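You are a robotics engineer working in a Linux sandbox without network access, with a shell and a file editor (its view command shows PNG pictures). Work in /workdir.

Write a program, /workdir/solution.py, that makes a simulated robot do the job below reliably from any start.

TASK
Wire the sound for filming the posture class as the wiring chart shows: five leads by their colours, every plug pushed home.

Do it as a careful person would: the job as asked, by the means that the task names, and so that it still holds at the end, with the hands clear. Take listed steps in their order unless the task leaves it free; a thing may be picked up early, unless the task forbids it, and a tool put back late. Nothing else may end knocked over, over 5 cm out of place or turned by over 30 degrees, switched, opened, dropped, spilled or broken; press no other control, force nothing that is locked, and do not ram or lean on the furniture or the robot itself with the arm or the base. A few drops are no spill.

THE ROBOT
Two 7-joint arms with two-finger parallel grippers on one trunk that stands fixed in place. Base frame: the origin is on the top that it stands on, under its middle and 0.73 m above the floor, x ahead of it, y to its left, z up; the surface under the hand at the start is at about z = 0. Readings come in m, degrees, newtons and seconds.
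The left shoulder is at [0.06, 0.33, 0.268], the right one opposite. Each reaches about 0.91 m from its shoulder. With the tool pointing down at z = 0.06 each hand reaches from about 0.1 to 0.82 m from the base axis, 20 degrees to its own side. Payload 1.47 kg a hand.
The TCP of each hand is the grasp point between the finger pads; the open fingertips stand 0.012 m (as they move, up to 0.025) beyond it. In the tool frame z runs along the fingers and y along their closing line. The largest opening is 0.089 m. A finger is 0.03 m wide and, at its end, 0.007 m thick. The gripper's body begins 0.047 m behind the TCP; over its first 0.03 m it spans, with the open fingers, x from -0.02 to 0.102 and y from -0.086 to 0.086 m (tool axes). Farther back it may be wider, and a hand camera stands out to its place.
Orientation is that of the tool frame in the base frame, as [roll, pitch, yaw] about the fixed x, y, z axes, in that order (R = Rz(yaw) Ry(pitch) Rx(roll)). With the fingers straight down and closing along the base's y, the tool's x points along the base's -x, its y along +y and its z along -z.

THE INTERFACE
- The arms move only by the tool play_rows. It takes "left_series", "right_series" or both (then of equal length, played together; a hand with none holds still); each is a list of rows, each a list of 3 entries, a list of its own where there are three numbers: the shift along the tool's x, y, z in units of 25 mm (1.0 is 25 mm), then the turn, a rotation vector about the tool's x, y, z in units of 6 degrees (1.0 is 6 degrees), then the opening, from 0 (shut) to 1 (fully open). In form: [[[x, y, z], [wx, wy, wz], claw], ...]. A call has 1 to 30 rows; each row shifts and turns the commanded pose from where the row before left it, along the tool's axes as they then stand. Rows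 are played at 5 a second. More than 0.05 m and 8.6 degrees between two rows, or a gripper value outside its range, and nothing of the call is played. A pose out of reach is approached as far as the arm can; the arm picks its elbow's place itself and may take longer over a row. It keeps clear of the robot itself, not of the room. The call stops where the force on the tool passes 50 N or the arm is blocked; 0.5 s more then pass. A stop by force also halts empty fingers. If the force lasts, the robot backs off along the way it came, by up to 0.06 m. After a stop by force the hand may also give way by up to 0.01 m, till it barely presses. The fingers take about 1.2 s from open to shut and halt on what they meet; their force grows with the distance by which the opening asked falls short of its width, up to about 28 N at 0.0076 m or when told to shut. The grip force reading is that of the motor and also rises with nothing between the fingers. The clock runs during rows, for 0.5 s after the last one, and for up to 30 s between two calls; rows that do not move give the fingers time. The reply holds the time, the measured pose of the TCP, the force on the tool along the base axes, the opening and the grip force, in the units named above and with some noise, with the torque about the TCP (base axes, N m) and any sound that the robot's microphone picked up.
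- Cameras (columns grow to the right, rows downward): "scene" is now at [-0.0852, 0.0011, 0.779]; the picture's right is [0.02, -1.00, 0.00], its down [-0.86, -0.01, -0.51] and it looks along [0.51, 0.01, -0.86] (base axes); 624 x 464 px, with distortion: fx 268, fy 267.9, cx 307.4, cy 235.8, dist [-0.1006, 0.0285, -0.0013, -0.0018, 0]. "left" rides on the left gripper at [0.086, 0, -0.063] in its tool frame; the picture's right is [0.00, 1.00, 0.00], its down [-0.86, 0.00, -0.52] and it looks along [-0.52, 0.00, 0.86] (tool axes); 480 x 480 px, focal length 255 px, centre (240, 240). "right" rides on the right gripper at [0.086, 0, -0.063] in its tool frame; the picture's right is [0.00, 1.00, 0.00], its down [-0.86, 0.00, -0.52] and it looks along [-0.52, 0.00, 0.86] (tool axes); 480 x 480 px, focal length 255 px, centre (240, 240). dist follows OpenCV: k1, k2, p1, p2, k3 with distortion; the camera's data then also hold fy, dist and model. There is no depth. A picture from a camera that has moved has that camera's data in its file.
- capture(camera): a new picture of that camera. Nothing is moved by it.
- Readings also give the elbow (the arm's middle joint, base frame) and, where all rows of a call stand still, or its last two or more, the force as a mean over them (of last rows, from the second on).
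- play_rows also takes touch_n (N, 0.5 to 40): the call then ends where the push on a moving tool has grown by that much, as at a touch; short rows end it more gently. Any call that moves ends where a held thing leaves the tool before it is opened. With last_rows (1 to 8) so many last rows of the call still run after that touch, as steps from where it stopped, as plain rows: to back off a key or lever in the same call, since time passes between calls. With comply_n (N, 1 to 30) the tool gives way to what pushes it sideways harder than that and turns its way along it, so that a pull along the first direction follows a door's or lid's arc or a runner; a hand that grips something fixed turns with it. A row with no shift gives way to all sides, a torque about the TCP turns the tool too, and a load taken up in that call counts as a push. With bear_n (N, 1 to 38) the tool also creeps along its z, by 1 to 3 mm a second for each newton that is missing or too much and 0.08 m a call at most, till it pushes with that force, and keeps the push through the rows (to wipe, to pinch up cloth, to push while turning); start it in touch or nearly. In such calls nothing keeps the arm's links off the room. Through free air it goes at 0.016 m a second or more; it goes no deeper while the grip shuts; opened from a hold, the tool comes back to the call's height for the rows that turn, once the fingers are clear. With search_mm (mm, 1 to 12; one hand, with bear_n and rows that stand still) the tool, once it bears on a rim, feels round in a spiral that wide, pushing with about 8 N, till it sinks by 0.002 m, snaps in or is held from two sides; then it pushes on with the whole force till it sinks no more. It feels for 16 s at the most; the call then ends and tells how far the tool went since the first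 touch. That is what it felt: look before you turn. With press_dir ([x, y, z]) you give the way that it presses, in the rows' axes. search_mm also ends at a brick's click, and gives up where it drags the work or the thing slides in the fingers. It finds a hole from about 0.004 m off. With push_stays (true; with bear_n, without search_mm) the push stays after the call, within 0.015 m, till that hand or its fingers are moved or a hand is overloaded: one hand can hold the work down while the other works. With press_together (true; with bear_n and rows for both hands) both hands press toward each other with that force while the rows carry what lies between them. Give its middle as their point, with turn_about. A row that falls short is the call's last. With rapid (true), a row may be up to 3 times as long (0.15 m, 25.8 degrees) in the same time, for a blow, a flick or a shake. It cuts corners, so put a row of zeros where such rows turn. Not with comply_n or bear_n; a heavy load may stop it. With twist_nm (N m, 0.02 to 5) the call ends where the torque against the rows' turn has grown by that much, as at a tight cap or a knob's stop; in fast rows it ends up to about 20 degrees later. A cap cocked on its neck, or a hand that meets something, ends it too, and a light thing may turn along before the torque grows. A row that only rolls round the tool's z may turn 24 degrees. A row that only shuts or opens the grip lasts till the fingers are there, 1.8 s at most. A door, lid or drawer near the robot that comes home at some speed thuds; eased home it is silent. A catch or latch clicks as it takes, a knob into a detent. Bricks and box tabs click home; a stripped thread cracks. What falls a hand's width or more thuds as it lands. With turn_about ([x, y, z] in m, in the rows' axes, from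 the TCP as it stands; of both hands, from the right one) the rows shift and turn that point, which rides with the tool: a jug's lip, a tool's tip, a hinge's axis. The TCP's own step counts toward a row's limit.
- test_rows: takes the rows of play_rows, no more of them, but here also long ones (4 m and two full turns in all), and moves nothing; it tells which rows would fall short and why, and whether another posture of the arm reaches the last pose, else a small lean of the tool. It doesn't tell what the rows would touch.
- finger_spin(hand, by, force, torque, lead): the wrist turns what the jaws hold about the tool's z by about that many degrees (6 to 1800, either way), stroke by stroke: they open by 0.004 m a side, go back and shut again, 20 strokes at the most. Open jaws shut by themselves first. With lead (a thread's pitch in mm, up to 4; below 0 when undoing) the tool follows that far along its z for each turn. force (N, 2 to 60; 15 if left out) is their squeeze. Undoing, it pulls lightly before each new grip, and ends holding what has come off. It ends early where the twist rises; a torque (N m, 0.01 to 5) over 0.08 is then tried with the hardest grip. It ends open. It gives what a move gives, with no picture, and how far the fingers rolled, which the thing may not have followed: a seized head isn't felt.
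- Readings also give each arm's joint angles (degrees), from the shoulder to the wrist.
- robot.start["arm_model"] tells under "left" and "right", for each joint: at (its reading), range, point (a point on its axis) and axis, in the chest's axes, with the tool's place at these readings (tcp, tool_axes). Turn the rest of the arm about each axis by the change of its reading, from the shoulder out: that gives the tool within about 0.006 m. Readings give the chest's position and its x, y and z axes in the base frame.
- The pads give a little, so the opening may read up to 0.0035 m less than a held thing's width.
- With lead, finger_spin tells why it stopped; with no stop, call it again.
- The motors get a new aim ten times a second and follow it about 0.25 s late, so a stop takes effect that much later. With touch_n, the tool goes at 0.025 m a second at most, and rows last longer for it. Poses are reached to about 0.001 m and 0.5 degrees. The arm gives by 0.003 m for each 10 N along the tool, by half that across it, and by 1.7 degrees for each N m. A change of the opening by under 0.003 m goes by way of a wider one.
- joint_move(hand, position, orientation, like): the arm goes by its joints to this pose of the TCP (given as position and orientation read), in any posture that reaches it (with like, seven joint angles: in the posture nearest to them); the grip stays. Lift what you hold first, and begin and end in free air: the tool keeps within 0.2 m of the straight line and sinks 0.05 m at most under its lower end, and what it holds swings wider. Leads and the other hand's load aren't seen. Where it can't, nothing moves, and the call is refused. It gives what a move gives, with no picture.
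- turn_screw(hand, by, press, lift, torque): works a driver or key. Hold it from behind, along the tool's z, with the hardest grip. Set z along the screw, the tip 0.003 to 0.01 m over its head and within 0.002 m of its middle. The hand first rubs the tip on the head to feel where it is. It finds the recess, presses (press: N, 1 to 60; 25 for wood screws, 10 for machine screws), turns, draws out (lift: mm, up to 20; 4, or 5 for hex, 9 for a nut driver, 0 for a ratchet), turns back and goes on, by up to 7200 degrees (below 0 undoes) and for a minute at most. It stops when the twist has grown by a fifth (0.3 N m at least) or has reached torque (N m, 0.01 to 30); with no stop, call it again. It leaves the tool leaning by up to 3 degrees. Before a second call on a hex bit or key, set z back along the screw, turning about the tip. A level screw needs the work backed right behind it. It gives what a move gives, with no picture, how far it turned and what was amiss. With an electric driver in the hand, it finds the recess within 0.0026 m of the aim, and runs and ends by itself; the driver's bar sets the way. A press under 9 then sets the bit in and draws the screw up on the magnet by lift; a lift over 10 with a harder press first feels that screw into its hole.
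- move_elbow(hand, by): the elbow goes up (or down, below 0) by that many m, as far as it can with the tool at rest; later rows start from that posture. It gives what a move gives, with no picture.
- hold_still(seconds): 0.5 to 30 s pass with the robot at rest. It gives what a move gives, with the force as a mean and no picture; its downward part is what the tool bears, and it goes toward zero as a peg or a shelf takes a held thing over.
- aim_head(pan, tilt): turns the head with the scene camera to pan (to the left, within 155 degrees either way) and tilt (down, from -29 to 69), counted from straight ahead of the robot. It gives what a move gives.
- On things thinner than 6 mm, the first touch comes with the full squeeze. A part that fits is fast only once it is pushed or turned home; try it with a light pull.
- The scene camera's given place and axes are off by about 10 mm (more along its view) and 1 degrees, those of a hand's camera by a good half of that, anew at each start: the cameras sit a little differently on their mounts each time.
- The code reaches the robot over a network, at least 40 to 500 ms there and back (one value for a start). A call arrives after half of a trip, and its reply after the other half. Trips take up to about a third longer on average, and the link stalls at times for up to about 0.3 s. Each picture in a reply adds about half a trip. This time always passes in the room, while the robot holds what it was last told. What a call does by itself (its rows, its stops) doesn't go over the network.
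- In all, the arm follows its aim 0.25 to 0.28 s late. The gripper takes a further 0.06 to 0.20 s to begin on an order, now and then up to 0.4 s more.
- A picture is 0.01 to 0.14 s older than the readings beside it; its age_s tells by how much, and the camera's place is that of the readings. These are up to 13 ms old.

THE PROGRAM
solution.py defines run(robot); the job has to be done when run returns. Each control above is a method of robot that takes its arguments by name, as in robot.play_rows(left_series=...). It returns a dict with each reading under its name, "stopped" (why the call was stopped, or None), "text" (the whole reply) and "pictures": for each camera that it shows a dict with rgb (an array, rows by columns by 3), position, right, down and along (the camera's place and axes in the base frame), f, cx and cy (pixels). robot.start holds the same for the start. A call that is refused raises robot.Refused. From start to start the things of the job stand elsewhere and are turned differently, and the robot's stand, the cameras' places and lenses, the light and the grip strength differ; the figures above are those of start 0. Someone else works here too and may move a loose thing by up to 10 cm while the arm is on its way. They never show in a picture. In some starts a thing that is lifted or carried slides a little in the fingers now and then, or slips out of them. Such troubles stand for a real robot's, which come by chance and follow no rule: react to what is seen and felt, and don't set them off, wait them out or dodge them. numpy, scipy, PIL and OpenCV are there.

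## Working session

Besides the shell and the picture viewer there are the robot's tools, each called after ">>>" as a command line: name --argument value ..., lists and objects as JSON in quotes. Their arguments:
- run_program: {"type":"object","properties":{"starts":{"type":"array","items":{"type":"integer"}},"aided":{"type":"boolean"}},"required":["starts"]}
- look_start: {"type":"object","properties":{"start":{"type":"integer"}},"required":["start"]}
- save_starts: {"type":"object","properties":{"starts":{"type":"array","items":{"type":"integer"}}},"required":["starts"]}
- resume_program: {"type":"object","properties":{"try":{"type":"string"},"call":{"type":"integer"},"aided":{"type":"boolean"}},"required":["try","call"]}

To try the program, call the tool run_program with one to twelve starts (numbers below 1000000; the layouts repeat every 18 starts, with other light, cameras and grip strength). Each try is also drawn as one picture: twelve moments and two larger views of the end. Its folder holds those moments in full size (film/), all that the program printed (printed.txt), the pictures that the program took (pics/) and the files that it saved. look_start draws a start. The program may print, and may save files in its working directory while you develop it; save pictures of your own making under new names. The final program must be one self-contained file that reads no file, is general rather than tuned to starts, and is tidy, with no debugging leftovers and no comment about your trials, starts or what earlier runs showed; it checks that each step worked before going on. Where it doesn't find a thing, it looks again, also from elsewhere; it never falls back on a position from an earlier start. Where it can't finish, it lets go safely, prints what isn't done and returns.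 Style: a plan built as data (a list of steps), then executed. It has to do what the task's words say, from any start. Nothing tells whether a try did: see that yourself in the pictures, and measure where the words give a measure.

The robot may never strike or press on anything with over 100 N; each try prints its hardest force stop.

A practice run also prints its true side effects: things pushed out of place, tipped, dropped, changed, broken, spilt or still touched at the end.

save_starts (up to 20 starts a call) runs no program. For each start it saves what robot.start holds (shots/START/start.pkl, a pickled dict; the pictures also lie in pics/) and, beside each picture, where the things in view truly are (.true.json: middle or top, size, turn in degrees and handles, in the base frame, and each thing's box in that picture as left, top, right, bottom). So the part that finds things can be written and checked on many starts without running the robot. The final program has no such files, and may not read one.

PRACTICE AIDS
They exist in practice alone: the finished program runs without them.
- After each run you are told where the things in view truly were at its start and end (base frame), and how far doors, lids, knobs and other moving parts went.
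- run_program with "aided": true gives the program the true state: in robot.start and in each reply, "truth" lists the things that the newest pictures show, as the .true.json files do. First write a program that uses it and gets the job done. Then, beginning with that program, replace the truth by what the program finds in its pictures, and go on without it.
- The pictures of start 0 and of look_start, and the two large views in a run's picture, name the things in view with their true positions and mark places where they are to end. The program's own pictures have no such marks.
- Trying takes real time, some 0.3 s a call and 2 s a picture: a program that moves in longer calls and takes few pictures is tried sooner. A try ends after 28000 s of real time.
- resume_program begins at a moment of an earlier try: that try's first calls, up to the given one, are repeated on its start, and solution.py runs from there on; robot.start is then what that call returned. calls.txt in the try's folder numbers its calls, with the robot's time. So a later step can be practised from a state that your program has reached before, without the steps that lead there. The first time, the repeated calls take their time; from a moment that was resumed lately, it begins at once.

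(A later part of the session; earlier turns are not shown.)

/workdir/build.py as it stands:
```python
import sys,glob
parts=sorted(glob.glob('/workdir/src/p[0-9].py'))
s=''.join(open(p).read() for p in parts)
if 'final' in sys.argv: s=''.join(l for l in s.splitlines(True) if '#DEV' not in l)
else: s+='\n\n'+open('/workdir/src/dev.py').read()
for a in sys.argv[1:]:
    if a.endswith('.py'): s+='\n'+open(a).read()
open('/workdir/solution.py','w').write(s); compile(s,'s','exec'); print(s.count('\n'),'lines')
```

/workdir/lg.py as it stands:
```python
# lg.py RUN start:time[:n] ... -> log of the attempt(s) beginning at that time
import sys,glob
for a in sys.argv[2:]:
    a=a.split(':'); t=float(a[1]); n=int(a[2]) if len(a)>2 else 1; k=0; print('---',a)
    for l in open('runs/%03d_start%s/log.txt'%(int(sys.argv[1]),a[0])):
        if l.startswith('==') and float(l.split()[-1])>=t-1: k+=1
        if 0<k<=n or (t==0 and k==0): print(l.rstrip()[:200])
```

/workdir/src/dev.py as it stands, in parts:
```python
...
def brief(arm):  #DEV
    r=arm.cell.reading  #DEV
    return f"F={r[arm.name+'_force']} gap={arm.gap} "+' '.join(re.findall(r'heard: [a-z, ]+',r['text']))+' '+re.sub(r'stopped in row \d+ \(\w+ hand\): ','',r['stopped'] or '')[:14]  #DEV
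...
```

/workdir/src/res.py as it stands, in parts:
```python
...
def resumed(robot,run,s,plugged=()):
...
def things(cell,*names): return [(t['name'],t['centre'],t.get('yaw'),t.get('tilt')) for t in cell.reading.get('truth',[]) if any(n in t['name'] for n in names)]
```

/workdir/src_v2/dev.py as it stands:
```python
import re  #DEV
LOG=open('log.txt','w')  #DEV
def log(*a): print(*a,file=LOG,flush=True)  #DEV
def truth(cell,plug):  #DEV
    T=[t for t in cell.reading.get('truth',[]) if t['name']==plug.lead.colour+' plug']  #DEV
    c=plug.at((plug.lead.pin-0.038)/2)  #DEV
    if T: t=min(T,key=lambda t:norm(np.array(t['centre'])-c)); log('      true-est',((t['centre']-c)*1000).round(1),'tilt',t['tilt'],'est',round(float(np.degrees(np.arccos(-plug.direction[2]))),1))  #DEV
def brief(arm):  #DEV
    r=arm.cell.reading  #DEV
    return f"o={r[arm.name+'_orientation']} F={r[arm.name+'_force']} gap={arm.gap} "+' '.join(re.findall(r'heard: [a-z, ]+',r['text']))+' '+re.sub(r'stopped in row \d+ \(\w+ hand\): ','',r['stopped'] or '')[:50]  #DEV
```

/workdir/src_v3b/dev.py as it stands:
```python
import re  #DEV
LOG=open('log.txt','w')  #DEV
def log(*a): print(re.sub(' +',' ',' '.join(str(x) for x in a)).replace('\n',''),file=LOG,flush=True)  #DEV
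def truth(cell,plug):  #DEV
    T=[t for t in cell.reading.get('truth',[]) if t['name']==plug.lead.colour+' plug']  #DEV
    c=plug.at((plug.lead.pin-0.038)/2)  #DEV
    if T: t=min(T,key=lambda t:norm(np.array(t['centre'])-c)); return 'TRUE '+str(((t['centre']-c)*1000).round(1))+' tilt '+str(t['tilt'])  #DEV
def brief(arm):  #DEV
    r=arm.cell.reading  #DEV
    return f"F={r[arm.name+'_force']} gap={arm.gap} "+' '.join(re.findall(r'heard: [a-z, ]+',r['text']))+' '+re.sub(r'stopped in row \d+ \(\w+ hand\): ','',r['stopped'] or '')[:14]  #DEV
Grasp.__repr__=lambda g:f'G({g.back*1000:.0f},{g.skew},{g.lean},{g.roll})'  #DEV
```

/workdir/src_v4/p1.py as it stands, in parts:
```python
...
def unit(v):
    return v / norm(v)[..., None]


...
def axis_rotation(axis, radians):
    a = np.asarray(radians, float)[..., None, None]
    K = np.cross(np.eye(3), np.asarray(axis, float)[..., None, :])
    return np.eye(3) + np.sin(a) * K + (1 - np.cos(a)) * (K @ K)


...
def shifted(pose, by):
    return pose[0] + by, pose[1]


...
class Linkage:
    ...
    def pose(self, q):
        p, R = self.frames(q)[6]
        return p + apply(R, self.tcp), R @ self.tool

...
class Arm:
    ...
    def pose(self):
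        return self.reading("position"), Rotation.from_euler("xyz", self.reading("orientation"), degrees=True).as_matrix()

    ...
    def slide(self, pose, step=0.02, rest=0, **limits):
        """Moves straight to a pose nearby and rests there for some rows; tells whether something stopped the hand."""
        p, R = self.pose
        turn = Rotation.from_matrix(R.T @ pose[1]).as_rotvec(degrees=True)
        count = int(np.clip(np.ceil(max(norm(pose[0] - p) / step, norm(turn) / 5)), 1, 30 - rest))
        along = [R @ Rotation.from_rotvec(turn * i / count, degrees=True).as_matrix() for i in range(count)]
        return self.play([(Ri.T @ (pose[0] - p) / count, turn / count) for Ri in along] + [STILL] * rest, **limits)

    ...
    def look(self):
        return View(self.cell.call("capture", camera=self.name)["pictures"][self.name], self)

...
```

>>> resume_program --try "023_start6" --call 43 --aided true

```text
start 6: the program ran to its end; ended at 141 s after 53 calls; force stops 0; side effects: sd receiver is still touched; picture: runs/027_start6/film.png
truly, at the start (base frame, m): red lead middle [0.238, -0.01, 0.003]; red plug middle [0.237, 0.292, 0.007], turned 1.0 degrees; red plug middle [0.237, -0.312, 0.007], turned 179.0 degrees; yellow lead middle [0.14, -0.069, 0.003]; yellow plug middle [0.109, 0.168, 0.006], turned 23.0 degrees; yellow plug middle [0.171, -0.306, 0.006], turned 15.0 degrees; green lead middle [0.3, -0.099, 0.004]; green plug middle [0.3, 0.125, 0.006], turned -8.0 degrees; green plug middle [0.31, -0.322, 0.006], turned 179.0 degrees; blue lead middle [0.203, -0.08, 0.003]; blue plug middle [0.204, 0.134, 0.006], turned 178.0 degrees; blue plug middle [0.204, -0.294, 0.006], turned 3.0 degrees; purple lead middle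 [0.327, 0.048, 0.004]; purple plug middle [0.385, 0.308, 0.008], turned -61.0 degrees; purple plug middle [0.274, -0.213, 0.008], turned 0.0 degrees; music player middle [0.399, 0.107, 0.054], turned -103.0 degrees
truly, at the end (base frame, m): red lead middle [0.238, -0.01, 0.003]; red plug middle [0.237, 0.292, 0.007], turned 1.0 degrees; red plug middle [0.237, -0.312, 0.007], turned 179.0 degrees; yellow lead middle [0.14, -0.069, 0.003]; yellow plug middle [0.109, 0.168, 0.006], turned 23.0 degrees; yellow plug middle [0.171, -0.306, 0.006], turned 15.0 degrees; green lead middle [0.303, -0.099, 0.005]; green plug middle [0.299, 0.126, 0.006], turned -3.0 degrees; green plug middle [0.309, -0.322, 0.006], turned 180.0 degrees; blue lead middle [0.203, -0.08, 0.003]; blue plug middle [0.204, 0.134, 0.006], turned 176.0 degrees; blue plug middle [0.204, -0.294, 0.006], turned 7.0 degrees; purple lead middle [0.314, 0.049, 0.008]; purple plug middle [0.387, 0.302, 0.008], turned 166.0 degrees; purple plug middle [0.221, -0.2, 0.008], turned -26.0 degrees; clip microphone receiver middle [0.391, 0.201, 0.076], turned -90.0 degrees
ld [ 0.273 -0.206  0.05 ] F=[-0.5, 1.2, -0.3] gap=0.0149   F=[-0.9, -2.2, -4.0] gap=0.0699   [([0.326, 0.048, 0.012], None), ([0.392, 0.202, 0.077], 3)] [0.384, 0.306, 0.008]
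calls so far: see calls.txt 112.4
front [ 0.223 -0.19   0.052] F=[0.9, 2.4, -0.1] gap=0.0149   F=[0.1, -1.7, -4.4] gap=0.0699   [([0.315, 0.051, 0.014], None), ([0.392, 0.201, 0.076], 3)] [0.384, 0.306, 0.008]
pull [ 0.222 -0.194  0.052] F=[2.7, 6.4, -2.1] gap=0.0149   F=[-1.0, -4.0, -4.5] gap=0.0699   [([0.314, 0.05, 0.014], None), ([0.392, 0.2, 0.076], 3)] [0.383, 0.305, 0.008]
pull [ 0.221 -0.198  0.053] F=[4.9, 8.8, -1.5] gap=0.0149   F=[-1.7, -8.5, -5.5] gap=0.0699   [([0.313, 0.048, 0.014], None), ([0.392, 0.199, 0.076], 3)] [0.383, 0.303, 0.008]
pull [ 0.22  -0.202  0.053] F=[5.2, 13.5, -2.8] gap=0.0152   F=[-4.5, -12.9, -6.2] gap=0.0699   [([0.312, 0.046, 0.014], None), ([0.391, 0.197, 0.076], 3)] [0.383, 0.3, 0.008]
pull [ 0.219 -0.207  0.054] F=[6.1, 15.2, -2.9] gap=0.0152   F=[-4.4, -13.8, -6.1] gap=0.0699   [([0.312, 0.045, 0.014], None), ([0.391, 0.196, 0.076], 3)] [0.383, 0.3, 0.008]
pull [ 0.218 -0.21   0.054] F=[6.7, 19.0, -2.4] gap=0.0152   F=[-5.9, -18.7, -6.9] gap=0.0699   [([0.31, 0.044, 0.013], None), ([0.39, 0.196, 0.076], 4)] [0.385, 0.297, 0.008]
pull [ 0.21  -0.226  0.051] F=[0.4, 0.7, -0.3] gap=0.0002   F=[-0.5, -1.6, -4.6] gap=0.0699   [([0.314, 0.049, 0.008], None), ([0.391, 0.201, 0.076], 4)] [0.387, 0.302, 0.008]
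pull [ 0.209 -0.232  0.051] F=[0.9, -0.7, -0.2] gap=0.0002   F=[-0.3, -1.7, -4.2] gap=0.0699   [([0.314, 0.049, 0.008], None), ([0.391, 0.201, 0.076], 4)] [0.387, 0.302, 0.008]
pull [ 0.207 -0.238  0.051] F=[0.7, -0.4, -0.2] gap=0.0002   F=[-0.4, -2.3, -3.6] gap=0.0699   [([0.314, 0.049, 0.008], None), ([0.391, 0.201, 0.076], 4)] [0.387, 0.302, 0.008]
pull [ 0.205 -0.243  0.05 ] F=[0.2, 0.5, -1.1] gap=0.0002   F=[-0.6, -2.0, -4.1] gap=0.0699   [([0.314, 0.049, 0.008], None), ([0.391, 0.201, 0.076], 4)] [0.387, 0.302, 0.008]
pull [ 0.204 -0.249  0.051] F=[-0.1, 0.2, 0.2] gap=0.0002   F=[-0.2, -1.9, -5.1] gap=0.0699   [([0.314, 0.049, 0.008], None), ([0.391, 0.201, 0.076], 4)] [0.387, 0.302, 0.008]
pull [ 0.202 -0.255  0.051] F=[-0.3, -0.5, -0.3] gap=0.0002   F=[-0.5, -2.0, -4.5] gap=0.0699   [([0.314, 0.049, 0.008], None), ([0.391, 0.201, 0.076], 4)] [0.387, 0.302, 0.008]
pull [ 0.2   -0.261  0.052] F=[-0.1, -1.0, -0.1] gap=0.0002   F=[-0.5, -0.5, -5.0] gap=0.0699   [([0.314, 0.049, 0.008], None), ([0.391, 0.201, 0.076], 4)] [0.387, 0.302, 0.008]
```

```bash
cd /workdir && python3 pv.py 27 5 300 6:999:-10
```

```text
(no output)
```

View /workdir/v/a.png

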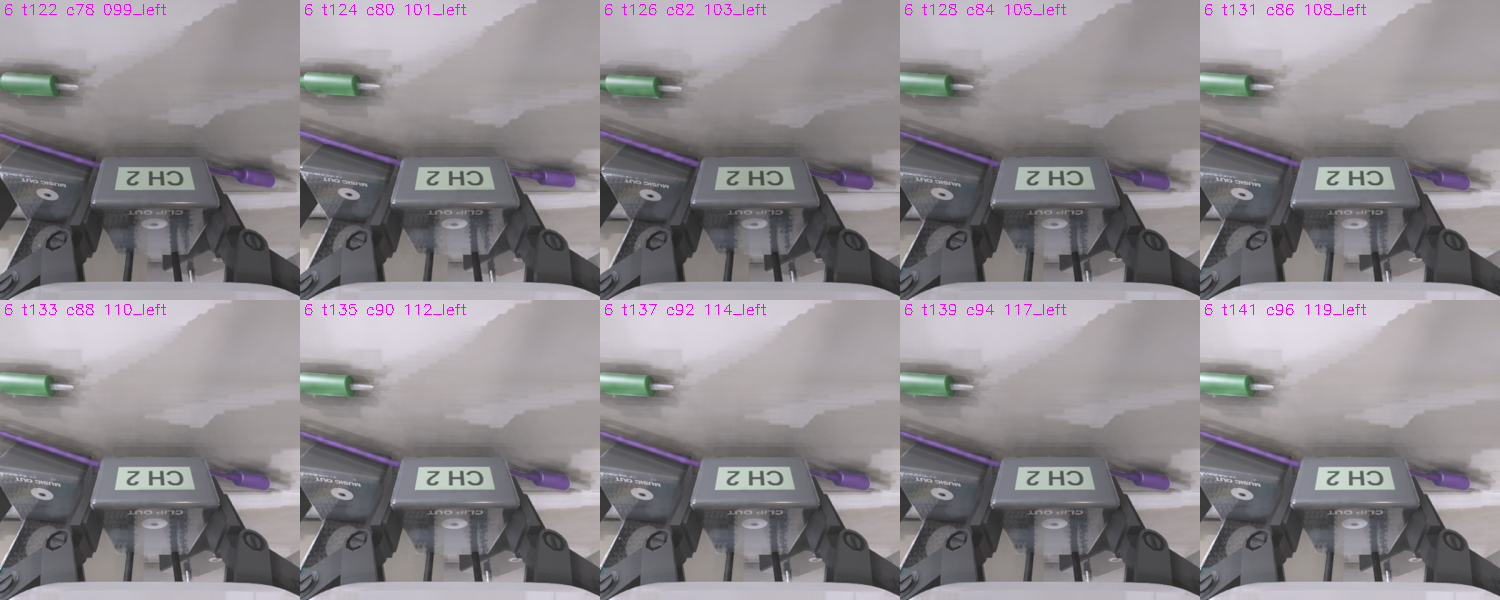

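```bash
cd /workdir && grep -n capture runs/027_start6/calls.txt | tail -15 | head -4; cp v/cell23_6.pkl v/cell27_6.pkl; cat > src/x_a.py <<'E'
def run(robot):
    cell=resumed(robot,23,6); R,Lf=cell.arms['right'],cell.arms['left']
    def show(s): Lf.look(); print(s,R.pose[0].round(3),brief(R),[(x[1],x[3]) for x in things(cell,'purple lead')],[x[1] for x in things(cell,'purple plug')][:1])
    R.slide(shifted(R.pose,np.array([0,.06,0.02])))
    p,Q=Lf.pose; local=Q.T@(np.array([.345,.172,.022])-p)
    def stuck(): return Lf.pose[0]+Lf.pose[1]@local
    Lf.slide(shifted(Lf.pose,np.array([-.04,0,.08])),step=.01); show('up')
    home=Lf.pose
    def turned(axis,deg):
        T=axis_rotation(np.array(axis,float),np.radians(deg)); s=home[0]+home[1]@local
        return s+T@(home[0]-s),T@home[1]
    def tug(limit):
        p0=R.pose; d=unit(R.pose[0]-stuck())
        hit=R.slide(shifted(R.pose,d*.12),step=.005,touch_n=limit); show(f'tug {hit}')
        if hit: R.slide(shifted(R.pose,-d*.015))
        return hit
    for axis,deg in (([1,0,0],-35),([1,0,0],-60),([0,0,1],45),([0,0,1],80)):
        Lf.slide(turned(axis,deg),touch_n=8); print(axis,deg,Lf.pose[1][:,2].round(2))
        if not (tug(8) and tug(14)): break
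E
python3 build.py src/res.py src/x_a.py
```

```text
57:57 88.3 s capture
70:70 112.6 s capture
72:72 116.1 s capture
74:74 118.2 s capture
1739 lines
```

>>> resume_program --try "027_start6" --call 72 --aided true

```text
start 6: the program ran to its end; ended at 143 s after 17 calls; force stops 0; side effects: sd receiver tipped; sd receiver is still touched; sd purple lead b is still touched; picture: runs/028_start6/film.png
truly, at the start (base frame, m): red lead middle [0.238, -0.01, 0.003]; red plug middle [0.237, 0.292, 0.007], turned 1.0 degrees; red plug middle [0.237, -0.312, 0.007], turned 179.0 degrees; yellow lead middle [0.14, -0.069, 0.003]; yellow plug middle [0.109, 0.168, 0.006], turned 23.0 degrees; yellow plug middle [0.171, -0.306, 0.006], turned 15.0 degrees; green lead middle [0.3, -0.099, 0.004]; green plug middle [0.3, 0.125, 0.006], turned -8.0 degrees; green plug middle [0.31, -0.322, 0.006], turned 179.0 degrees; blue lead middle [0.203, -0.08, 0.003]; blue plug middle [0.204, 0.134, 0.006], turned 178.0 degrees; blue plug middle [0.204, -0.294, 0.006], turned 3.0 degrees; purple lead middle [0.327, 0.048, 0.004]; purple plug middle [0.385, 0.308, 0.008], turned -61.0 degrees; purple plug middle [0.274, -0.213, 0.008], turned 0.0 degrees; music player middle [0.399, 0.107, 0.054], turned -103.0 degrees
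truly, at the end (base frame, m): red lead middle [0.237, -0.01, 0.003]; red plug middle [0.238, 0.292, 0.008], turned 80.0 degrees; red plug middle [0.238, -0.312, 0.008], turned 174.0 degrees; yellow lead middle [0.14, -0.069, 0.003]; yellow plug middle [0.109, 0.168, 0.006], turned 23.0 degrees; yellow plug middle [0.171, -0.306, 0.006], turned 15.0 degrees; green lead middle [0.223, -0.129, 0.008]; green plug middle [0.247, 0.087, 0.006], turned 165.0 degrees; green plug middle [0.28, -0.338, 0.006], turned 26.0 degrees; blue lead middle [0.203, -0.08, 0.003]; blue plug middle [0.204, 0.134, 0.006], turned 178.0 degrees; blue plug middle [0.204, -0.294, 0.006], turned 3.0 degrees; purple lead middle [0.239, -0.051, 0.011]; purple plug middle [0.321, 0.192, 0.008], turned -28.0 degrees; purple plug middle [0.177, -0.306, 0.03], turned -171.0 degrees; clip microphone receiver middle [0.348, 0.229, 0.103], turned -90.0 degrees
up [ 0.221 -0.131  0.07 ] F=[-0.6, 0.2, 0.0] gap=0.0149   [([0.296, 0.079, 0.044], None)] [[0.351, 0.275, 0.023]]
[1, 0, 0] -35 [ 0.17 -0.57 -0.81]
tug True [ 0.203 -0.203  0.064] F=[1.3, 3.9, -0.8] gap=0.0149   [([0.271, 0.044, 0.068], None)] [[0.348, 0.267, 0.015]]
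tug True [ 0.201 -0.214  0.064] F=[0.2, 4.4, -0.5] gap=0.0149   [([0.268, 0.035, 0.063], None)] [[0.343, 0.26, 0.013]]
[1, 0, 0] -60 [ 0.17 -0.85 -0.49]
tug True [ 0.2   -0.214  0.063] F=[0.2, -0.8, -0.4] gap=0.0149   [([0.254, 0.03, 0.012], None)] [[0.339, 0.256, 0.008]]
tug False [ 0.178 -0.299  0.053] F=[0.1, -0.6, -0.3] gap=0.0149   [([0.239, -0.051, 0.011], None)] [[0.321, 0.192, 0.008]]
```

```bash
cd /workdir && python3 pv.py 28 5 300 6:999:-9
```

```text
(no output)
```

View /workdir/v/a.png

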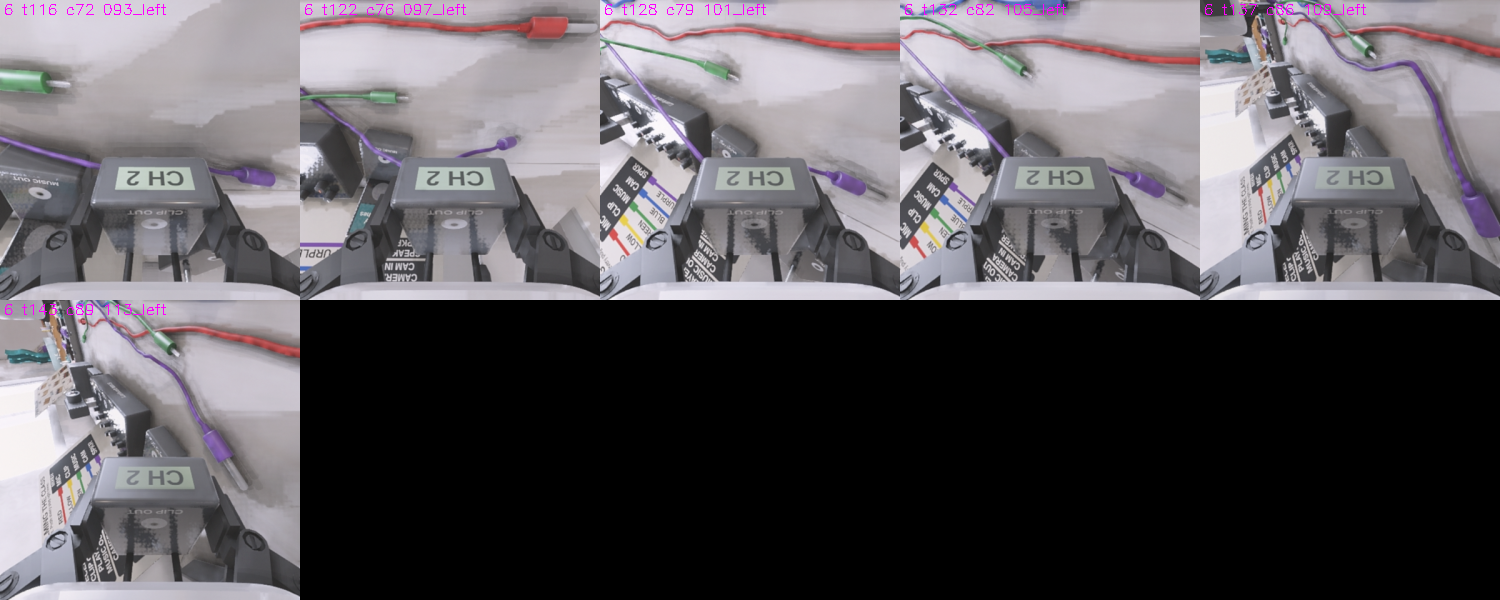

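```bash
cd /workdir; grep "^overlay\|^==\|SETBACK\|^lay\|^DONE\|^move" runs/023_start7/log.txt | cut -c1-110 | head -50; python3 lg.py 23 7:998 7:1349 | cut -c1-150;  python3 pv.py 23 4 400 7:60:2 7:975:2 7:1000:4
```

```text
overlay [('red', 'purple', 14)]
== green MUSIC OUT t 63.3
move [0.339 0.086 0.006] 90 left G(137,180,0,0)C None 5.2 [ 49. 10. 4. 124. -1. 46. -28.]
lay [0.198 0.092 0.006] 115
== green MUSIC OUT t 101.5
move [0.324 0.088 0.006] 50 left G(6,0,50,0) None 2.2 [ 77. 8. -8. 134. -43. 73. 146.]
DONE MUSIC OUT True TRUE [-2.8 0.6 -0.4] tilt 3
== green MUSIC t 251.4
move [ 0.342 -0.276 0.006] -80 left G(97,0,0,0)C None 6.2 [ 59. 27. 3. 99. -2. 53. -25.]
lay [ 0.255 -0.246 0.006] -105
== green MUSIC t 294.9
move [ 0.299 -0.228 0.006] -70 left G(77,0,0,0)C None 6.2 [ 68. 19. -3. 112. 1. 49. -16.]
lay [ 0.223 -0.166 0.006] -95
== green MUSIC t 336.8
move [ 0.224 -0.165 0.006] -90 left G(22,0,50,0) 0 12.8 [ 83. 4. -13. 141. 127. 21. -142.]
DONE MUSIC True TRUE [-1.3 0.6 -0.3] tilt 0
== blue CAM IN t 451.4
move [ 0.182 -0.329 0.006] -110 right G(22,0,50,0) -30 16.6 [ 125. -69. -79. 153. -46. 120. -148.]
DONE CAM IN True TRUE [-0.4 -0.9 0.8] tilt 1
== blue CAM t 531.8
move [0.273 0.055 0.006] 120 left G(22,0,50,0) -15 9.7 [ 8. 55. 65. 93. -32. 113. -154.]
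DONE CAM True TRUE [-2.1 1.5 0.2] tilt 1
== yellow CLIP OUT t 667.8
move [0.305 0.313 0.006] 70 left G(22,0,50,0) 45 13.9 [ 52. -17. -3. 162. -45. 72. 149.]
DONE CLIP OUT True TRUE [-2.4 -1.1 -0.3] tilt 2
== yellow CLIP t 757.6
move [ 0.2 -0.143 0.006] -100 right G(22,6,50,0) -15 13.5 [ -6. 60. 86. 124. -43. 116. -151.]
DONE CLIP True TRUE [ 0.2 0.8 -0.1] tilt 1
== purple SPKR IN t 870.8
move [ 0.323 -0.358 0.008] -80 right G(22,0,50,0) 45 13.5 [ -2. -18. 39. 161. -38. 63. 140.]
DONE SPKR IN True TRUE [-0.2 1.1 0.5] tilt 1
== purple SPKR t 970.4
move [0.369 0.011 0.008] 90 right G(14,180,25,10) None 8.1 [ 87. 17. -32. 117. -14. 64. 155.]
SETBACK plug the purple lead into SPKR no hand can get at the purple plug
== purple SPKR t 997.7
move [0.368 0.012 0.008] 90 left G(14,180,0,10) None 6.0 [ 77. 2. -28. 136. -11. 36. -31.]
SETBACK plug the purple lead into SPKR the hand met something over the purple plug
== red MIC OUT t 1033.9
move [0.347 0.273 0.008] 100 right G(6,0,0,0) None 1.2 [ 61. 45. 4. 70. -3. 65. -34.]
lay [0.312 0.229 0.008] 98
== red MIC OUT t 1082.7
move [0.298 0.244 0.008] 130 right G(22,-6,50,0) 30 11.9 [ 24. 32. 33. 109. 53. 39. -115.]
DONE MIC OUT True TRUE [ 0.3 1.9 -0.2] tilt 1
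== red MIC t 1157.7
move [ 0.305 -0.238 0.008] -110 left G(22,0,50,0) 0 8.6 [ 35. 24. 23. 117. 76. 32. -121.]
DONE MIC True TRUE [-0.9 0.8 -0.5] tilt 0
overlay [('green', 'yellow', 18), ('blue', 'purple', 5), ('yellow', 'red', 7), ('purple', 'green', 10), ('red'
== purple SPKR t 1257.3
move [0.38 0.058 0.008] 70 right G(33,180,25,18) None 17.1 [ 14. 36. 56. 102. -45. 89. -160.]
lay [0.286 0.037 0.008] 119
--- ['7', '998']
== purple SPKR t 997.7
move [0.368 0.012 0.008] 90 left G(14,180,0,10) None 6.0 [ 77. 2. -28. 136. -11. 36. -31.]
close 0.89 0.023 [ 5. 3. -0.] TRUE [-0.9 -2.3 0.5] tilt 90
then G(14,180,25,10) None 24.7 91
close 0.86 0.02 [-0. 0. -0.] TRUE [-0.8 -2.4 0.5] tilt 90
SETBACK plug the purple lead into SPKR the hand met something over the purple plug
--- ['7', '1349']
== purple SPKR t 1348.8
move [0.334 0.043 0.008] 80 right G(22,0,50,0) -15 14.3 [ 52. -5. -6. 152. 113. 27. -139.]
close 0.65 0.133 [ 1. -7. -0.] TRUE [5.3 9.3 4.5] tilt 99
SETBACK plug the purple lead into SPKR the purple plug is not where it was seen
```

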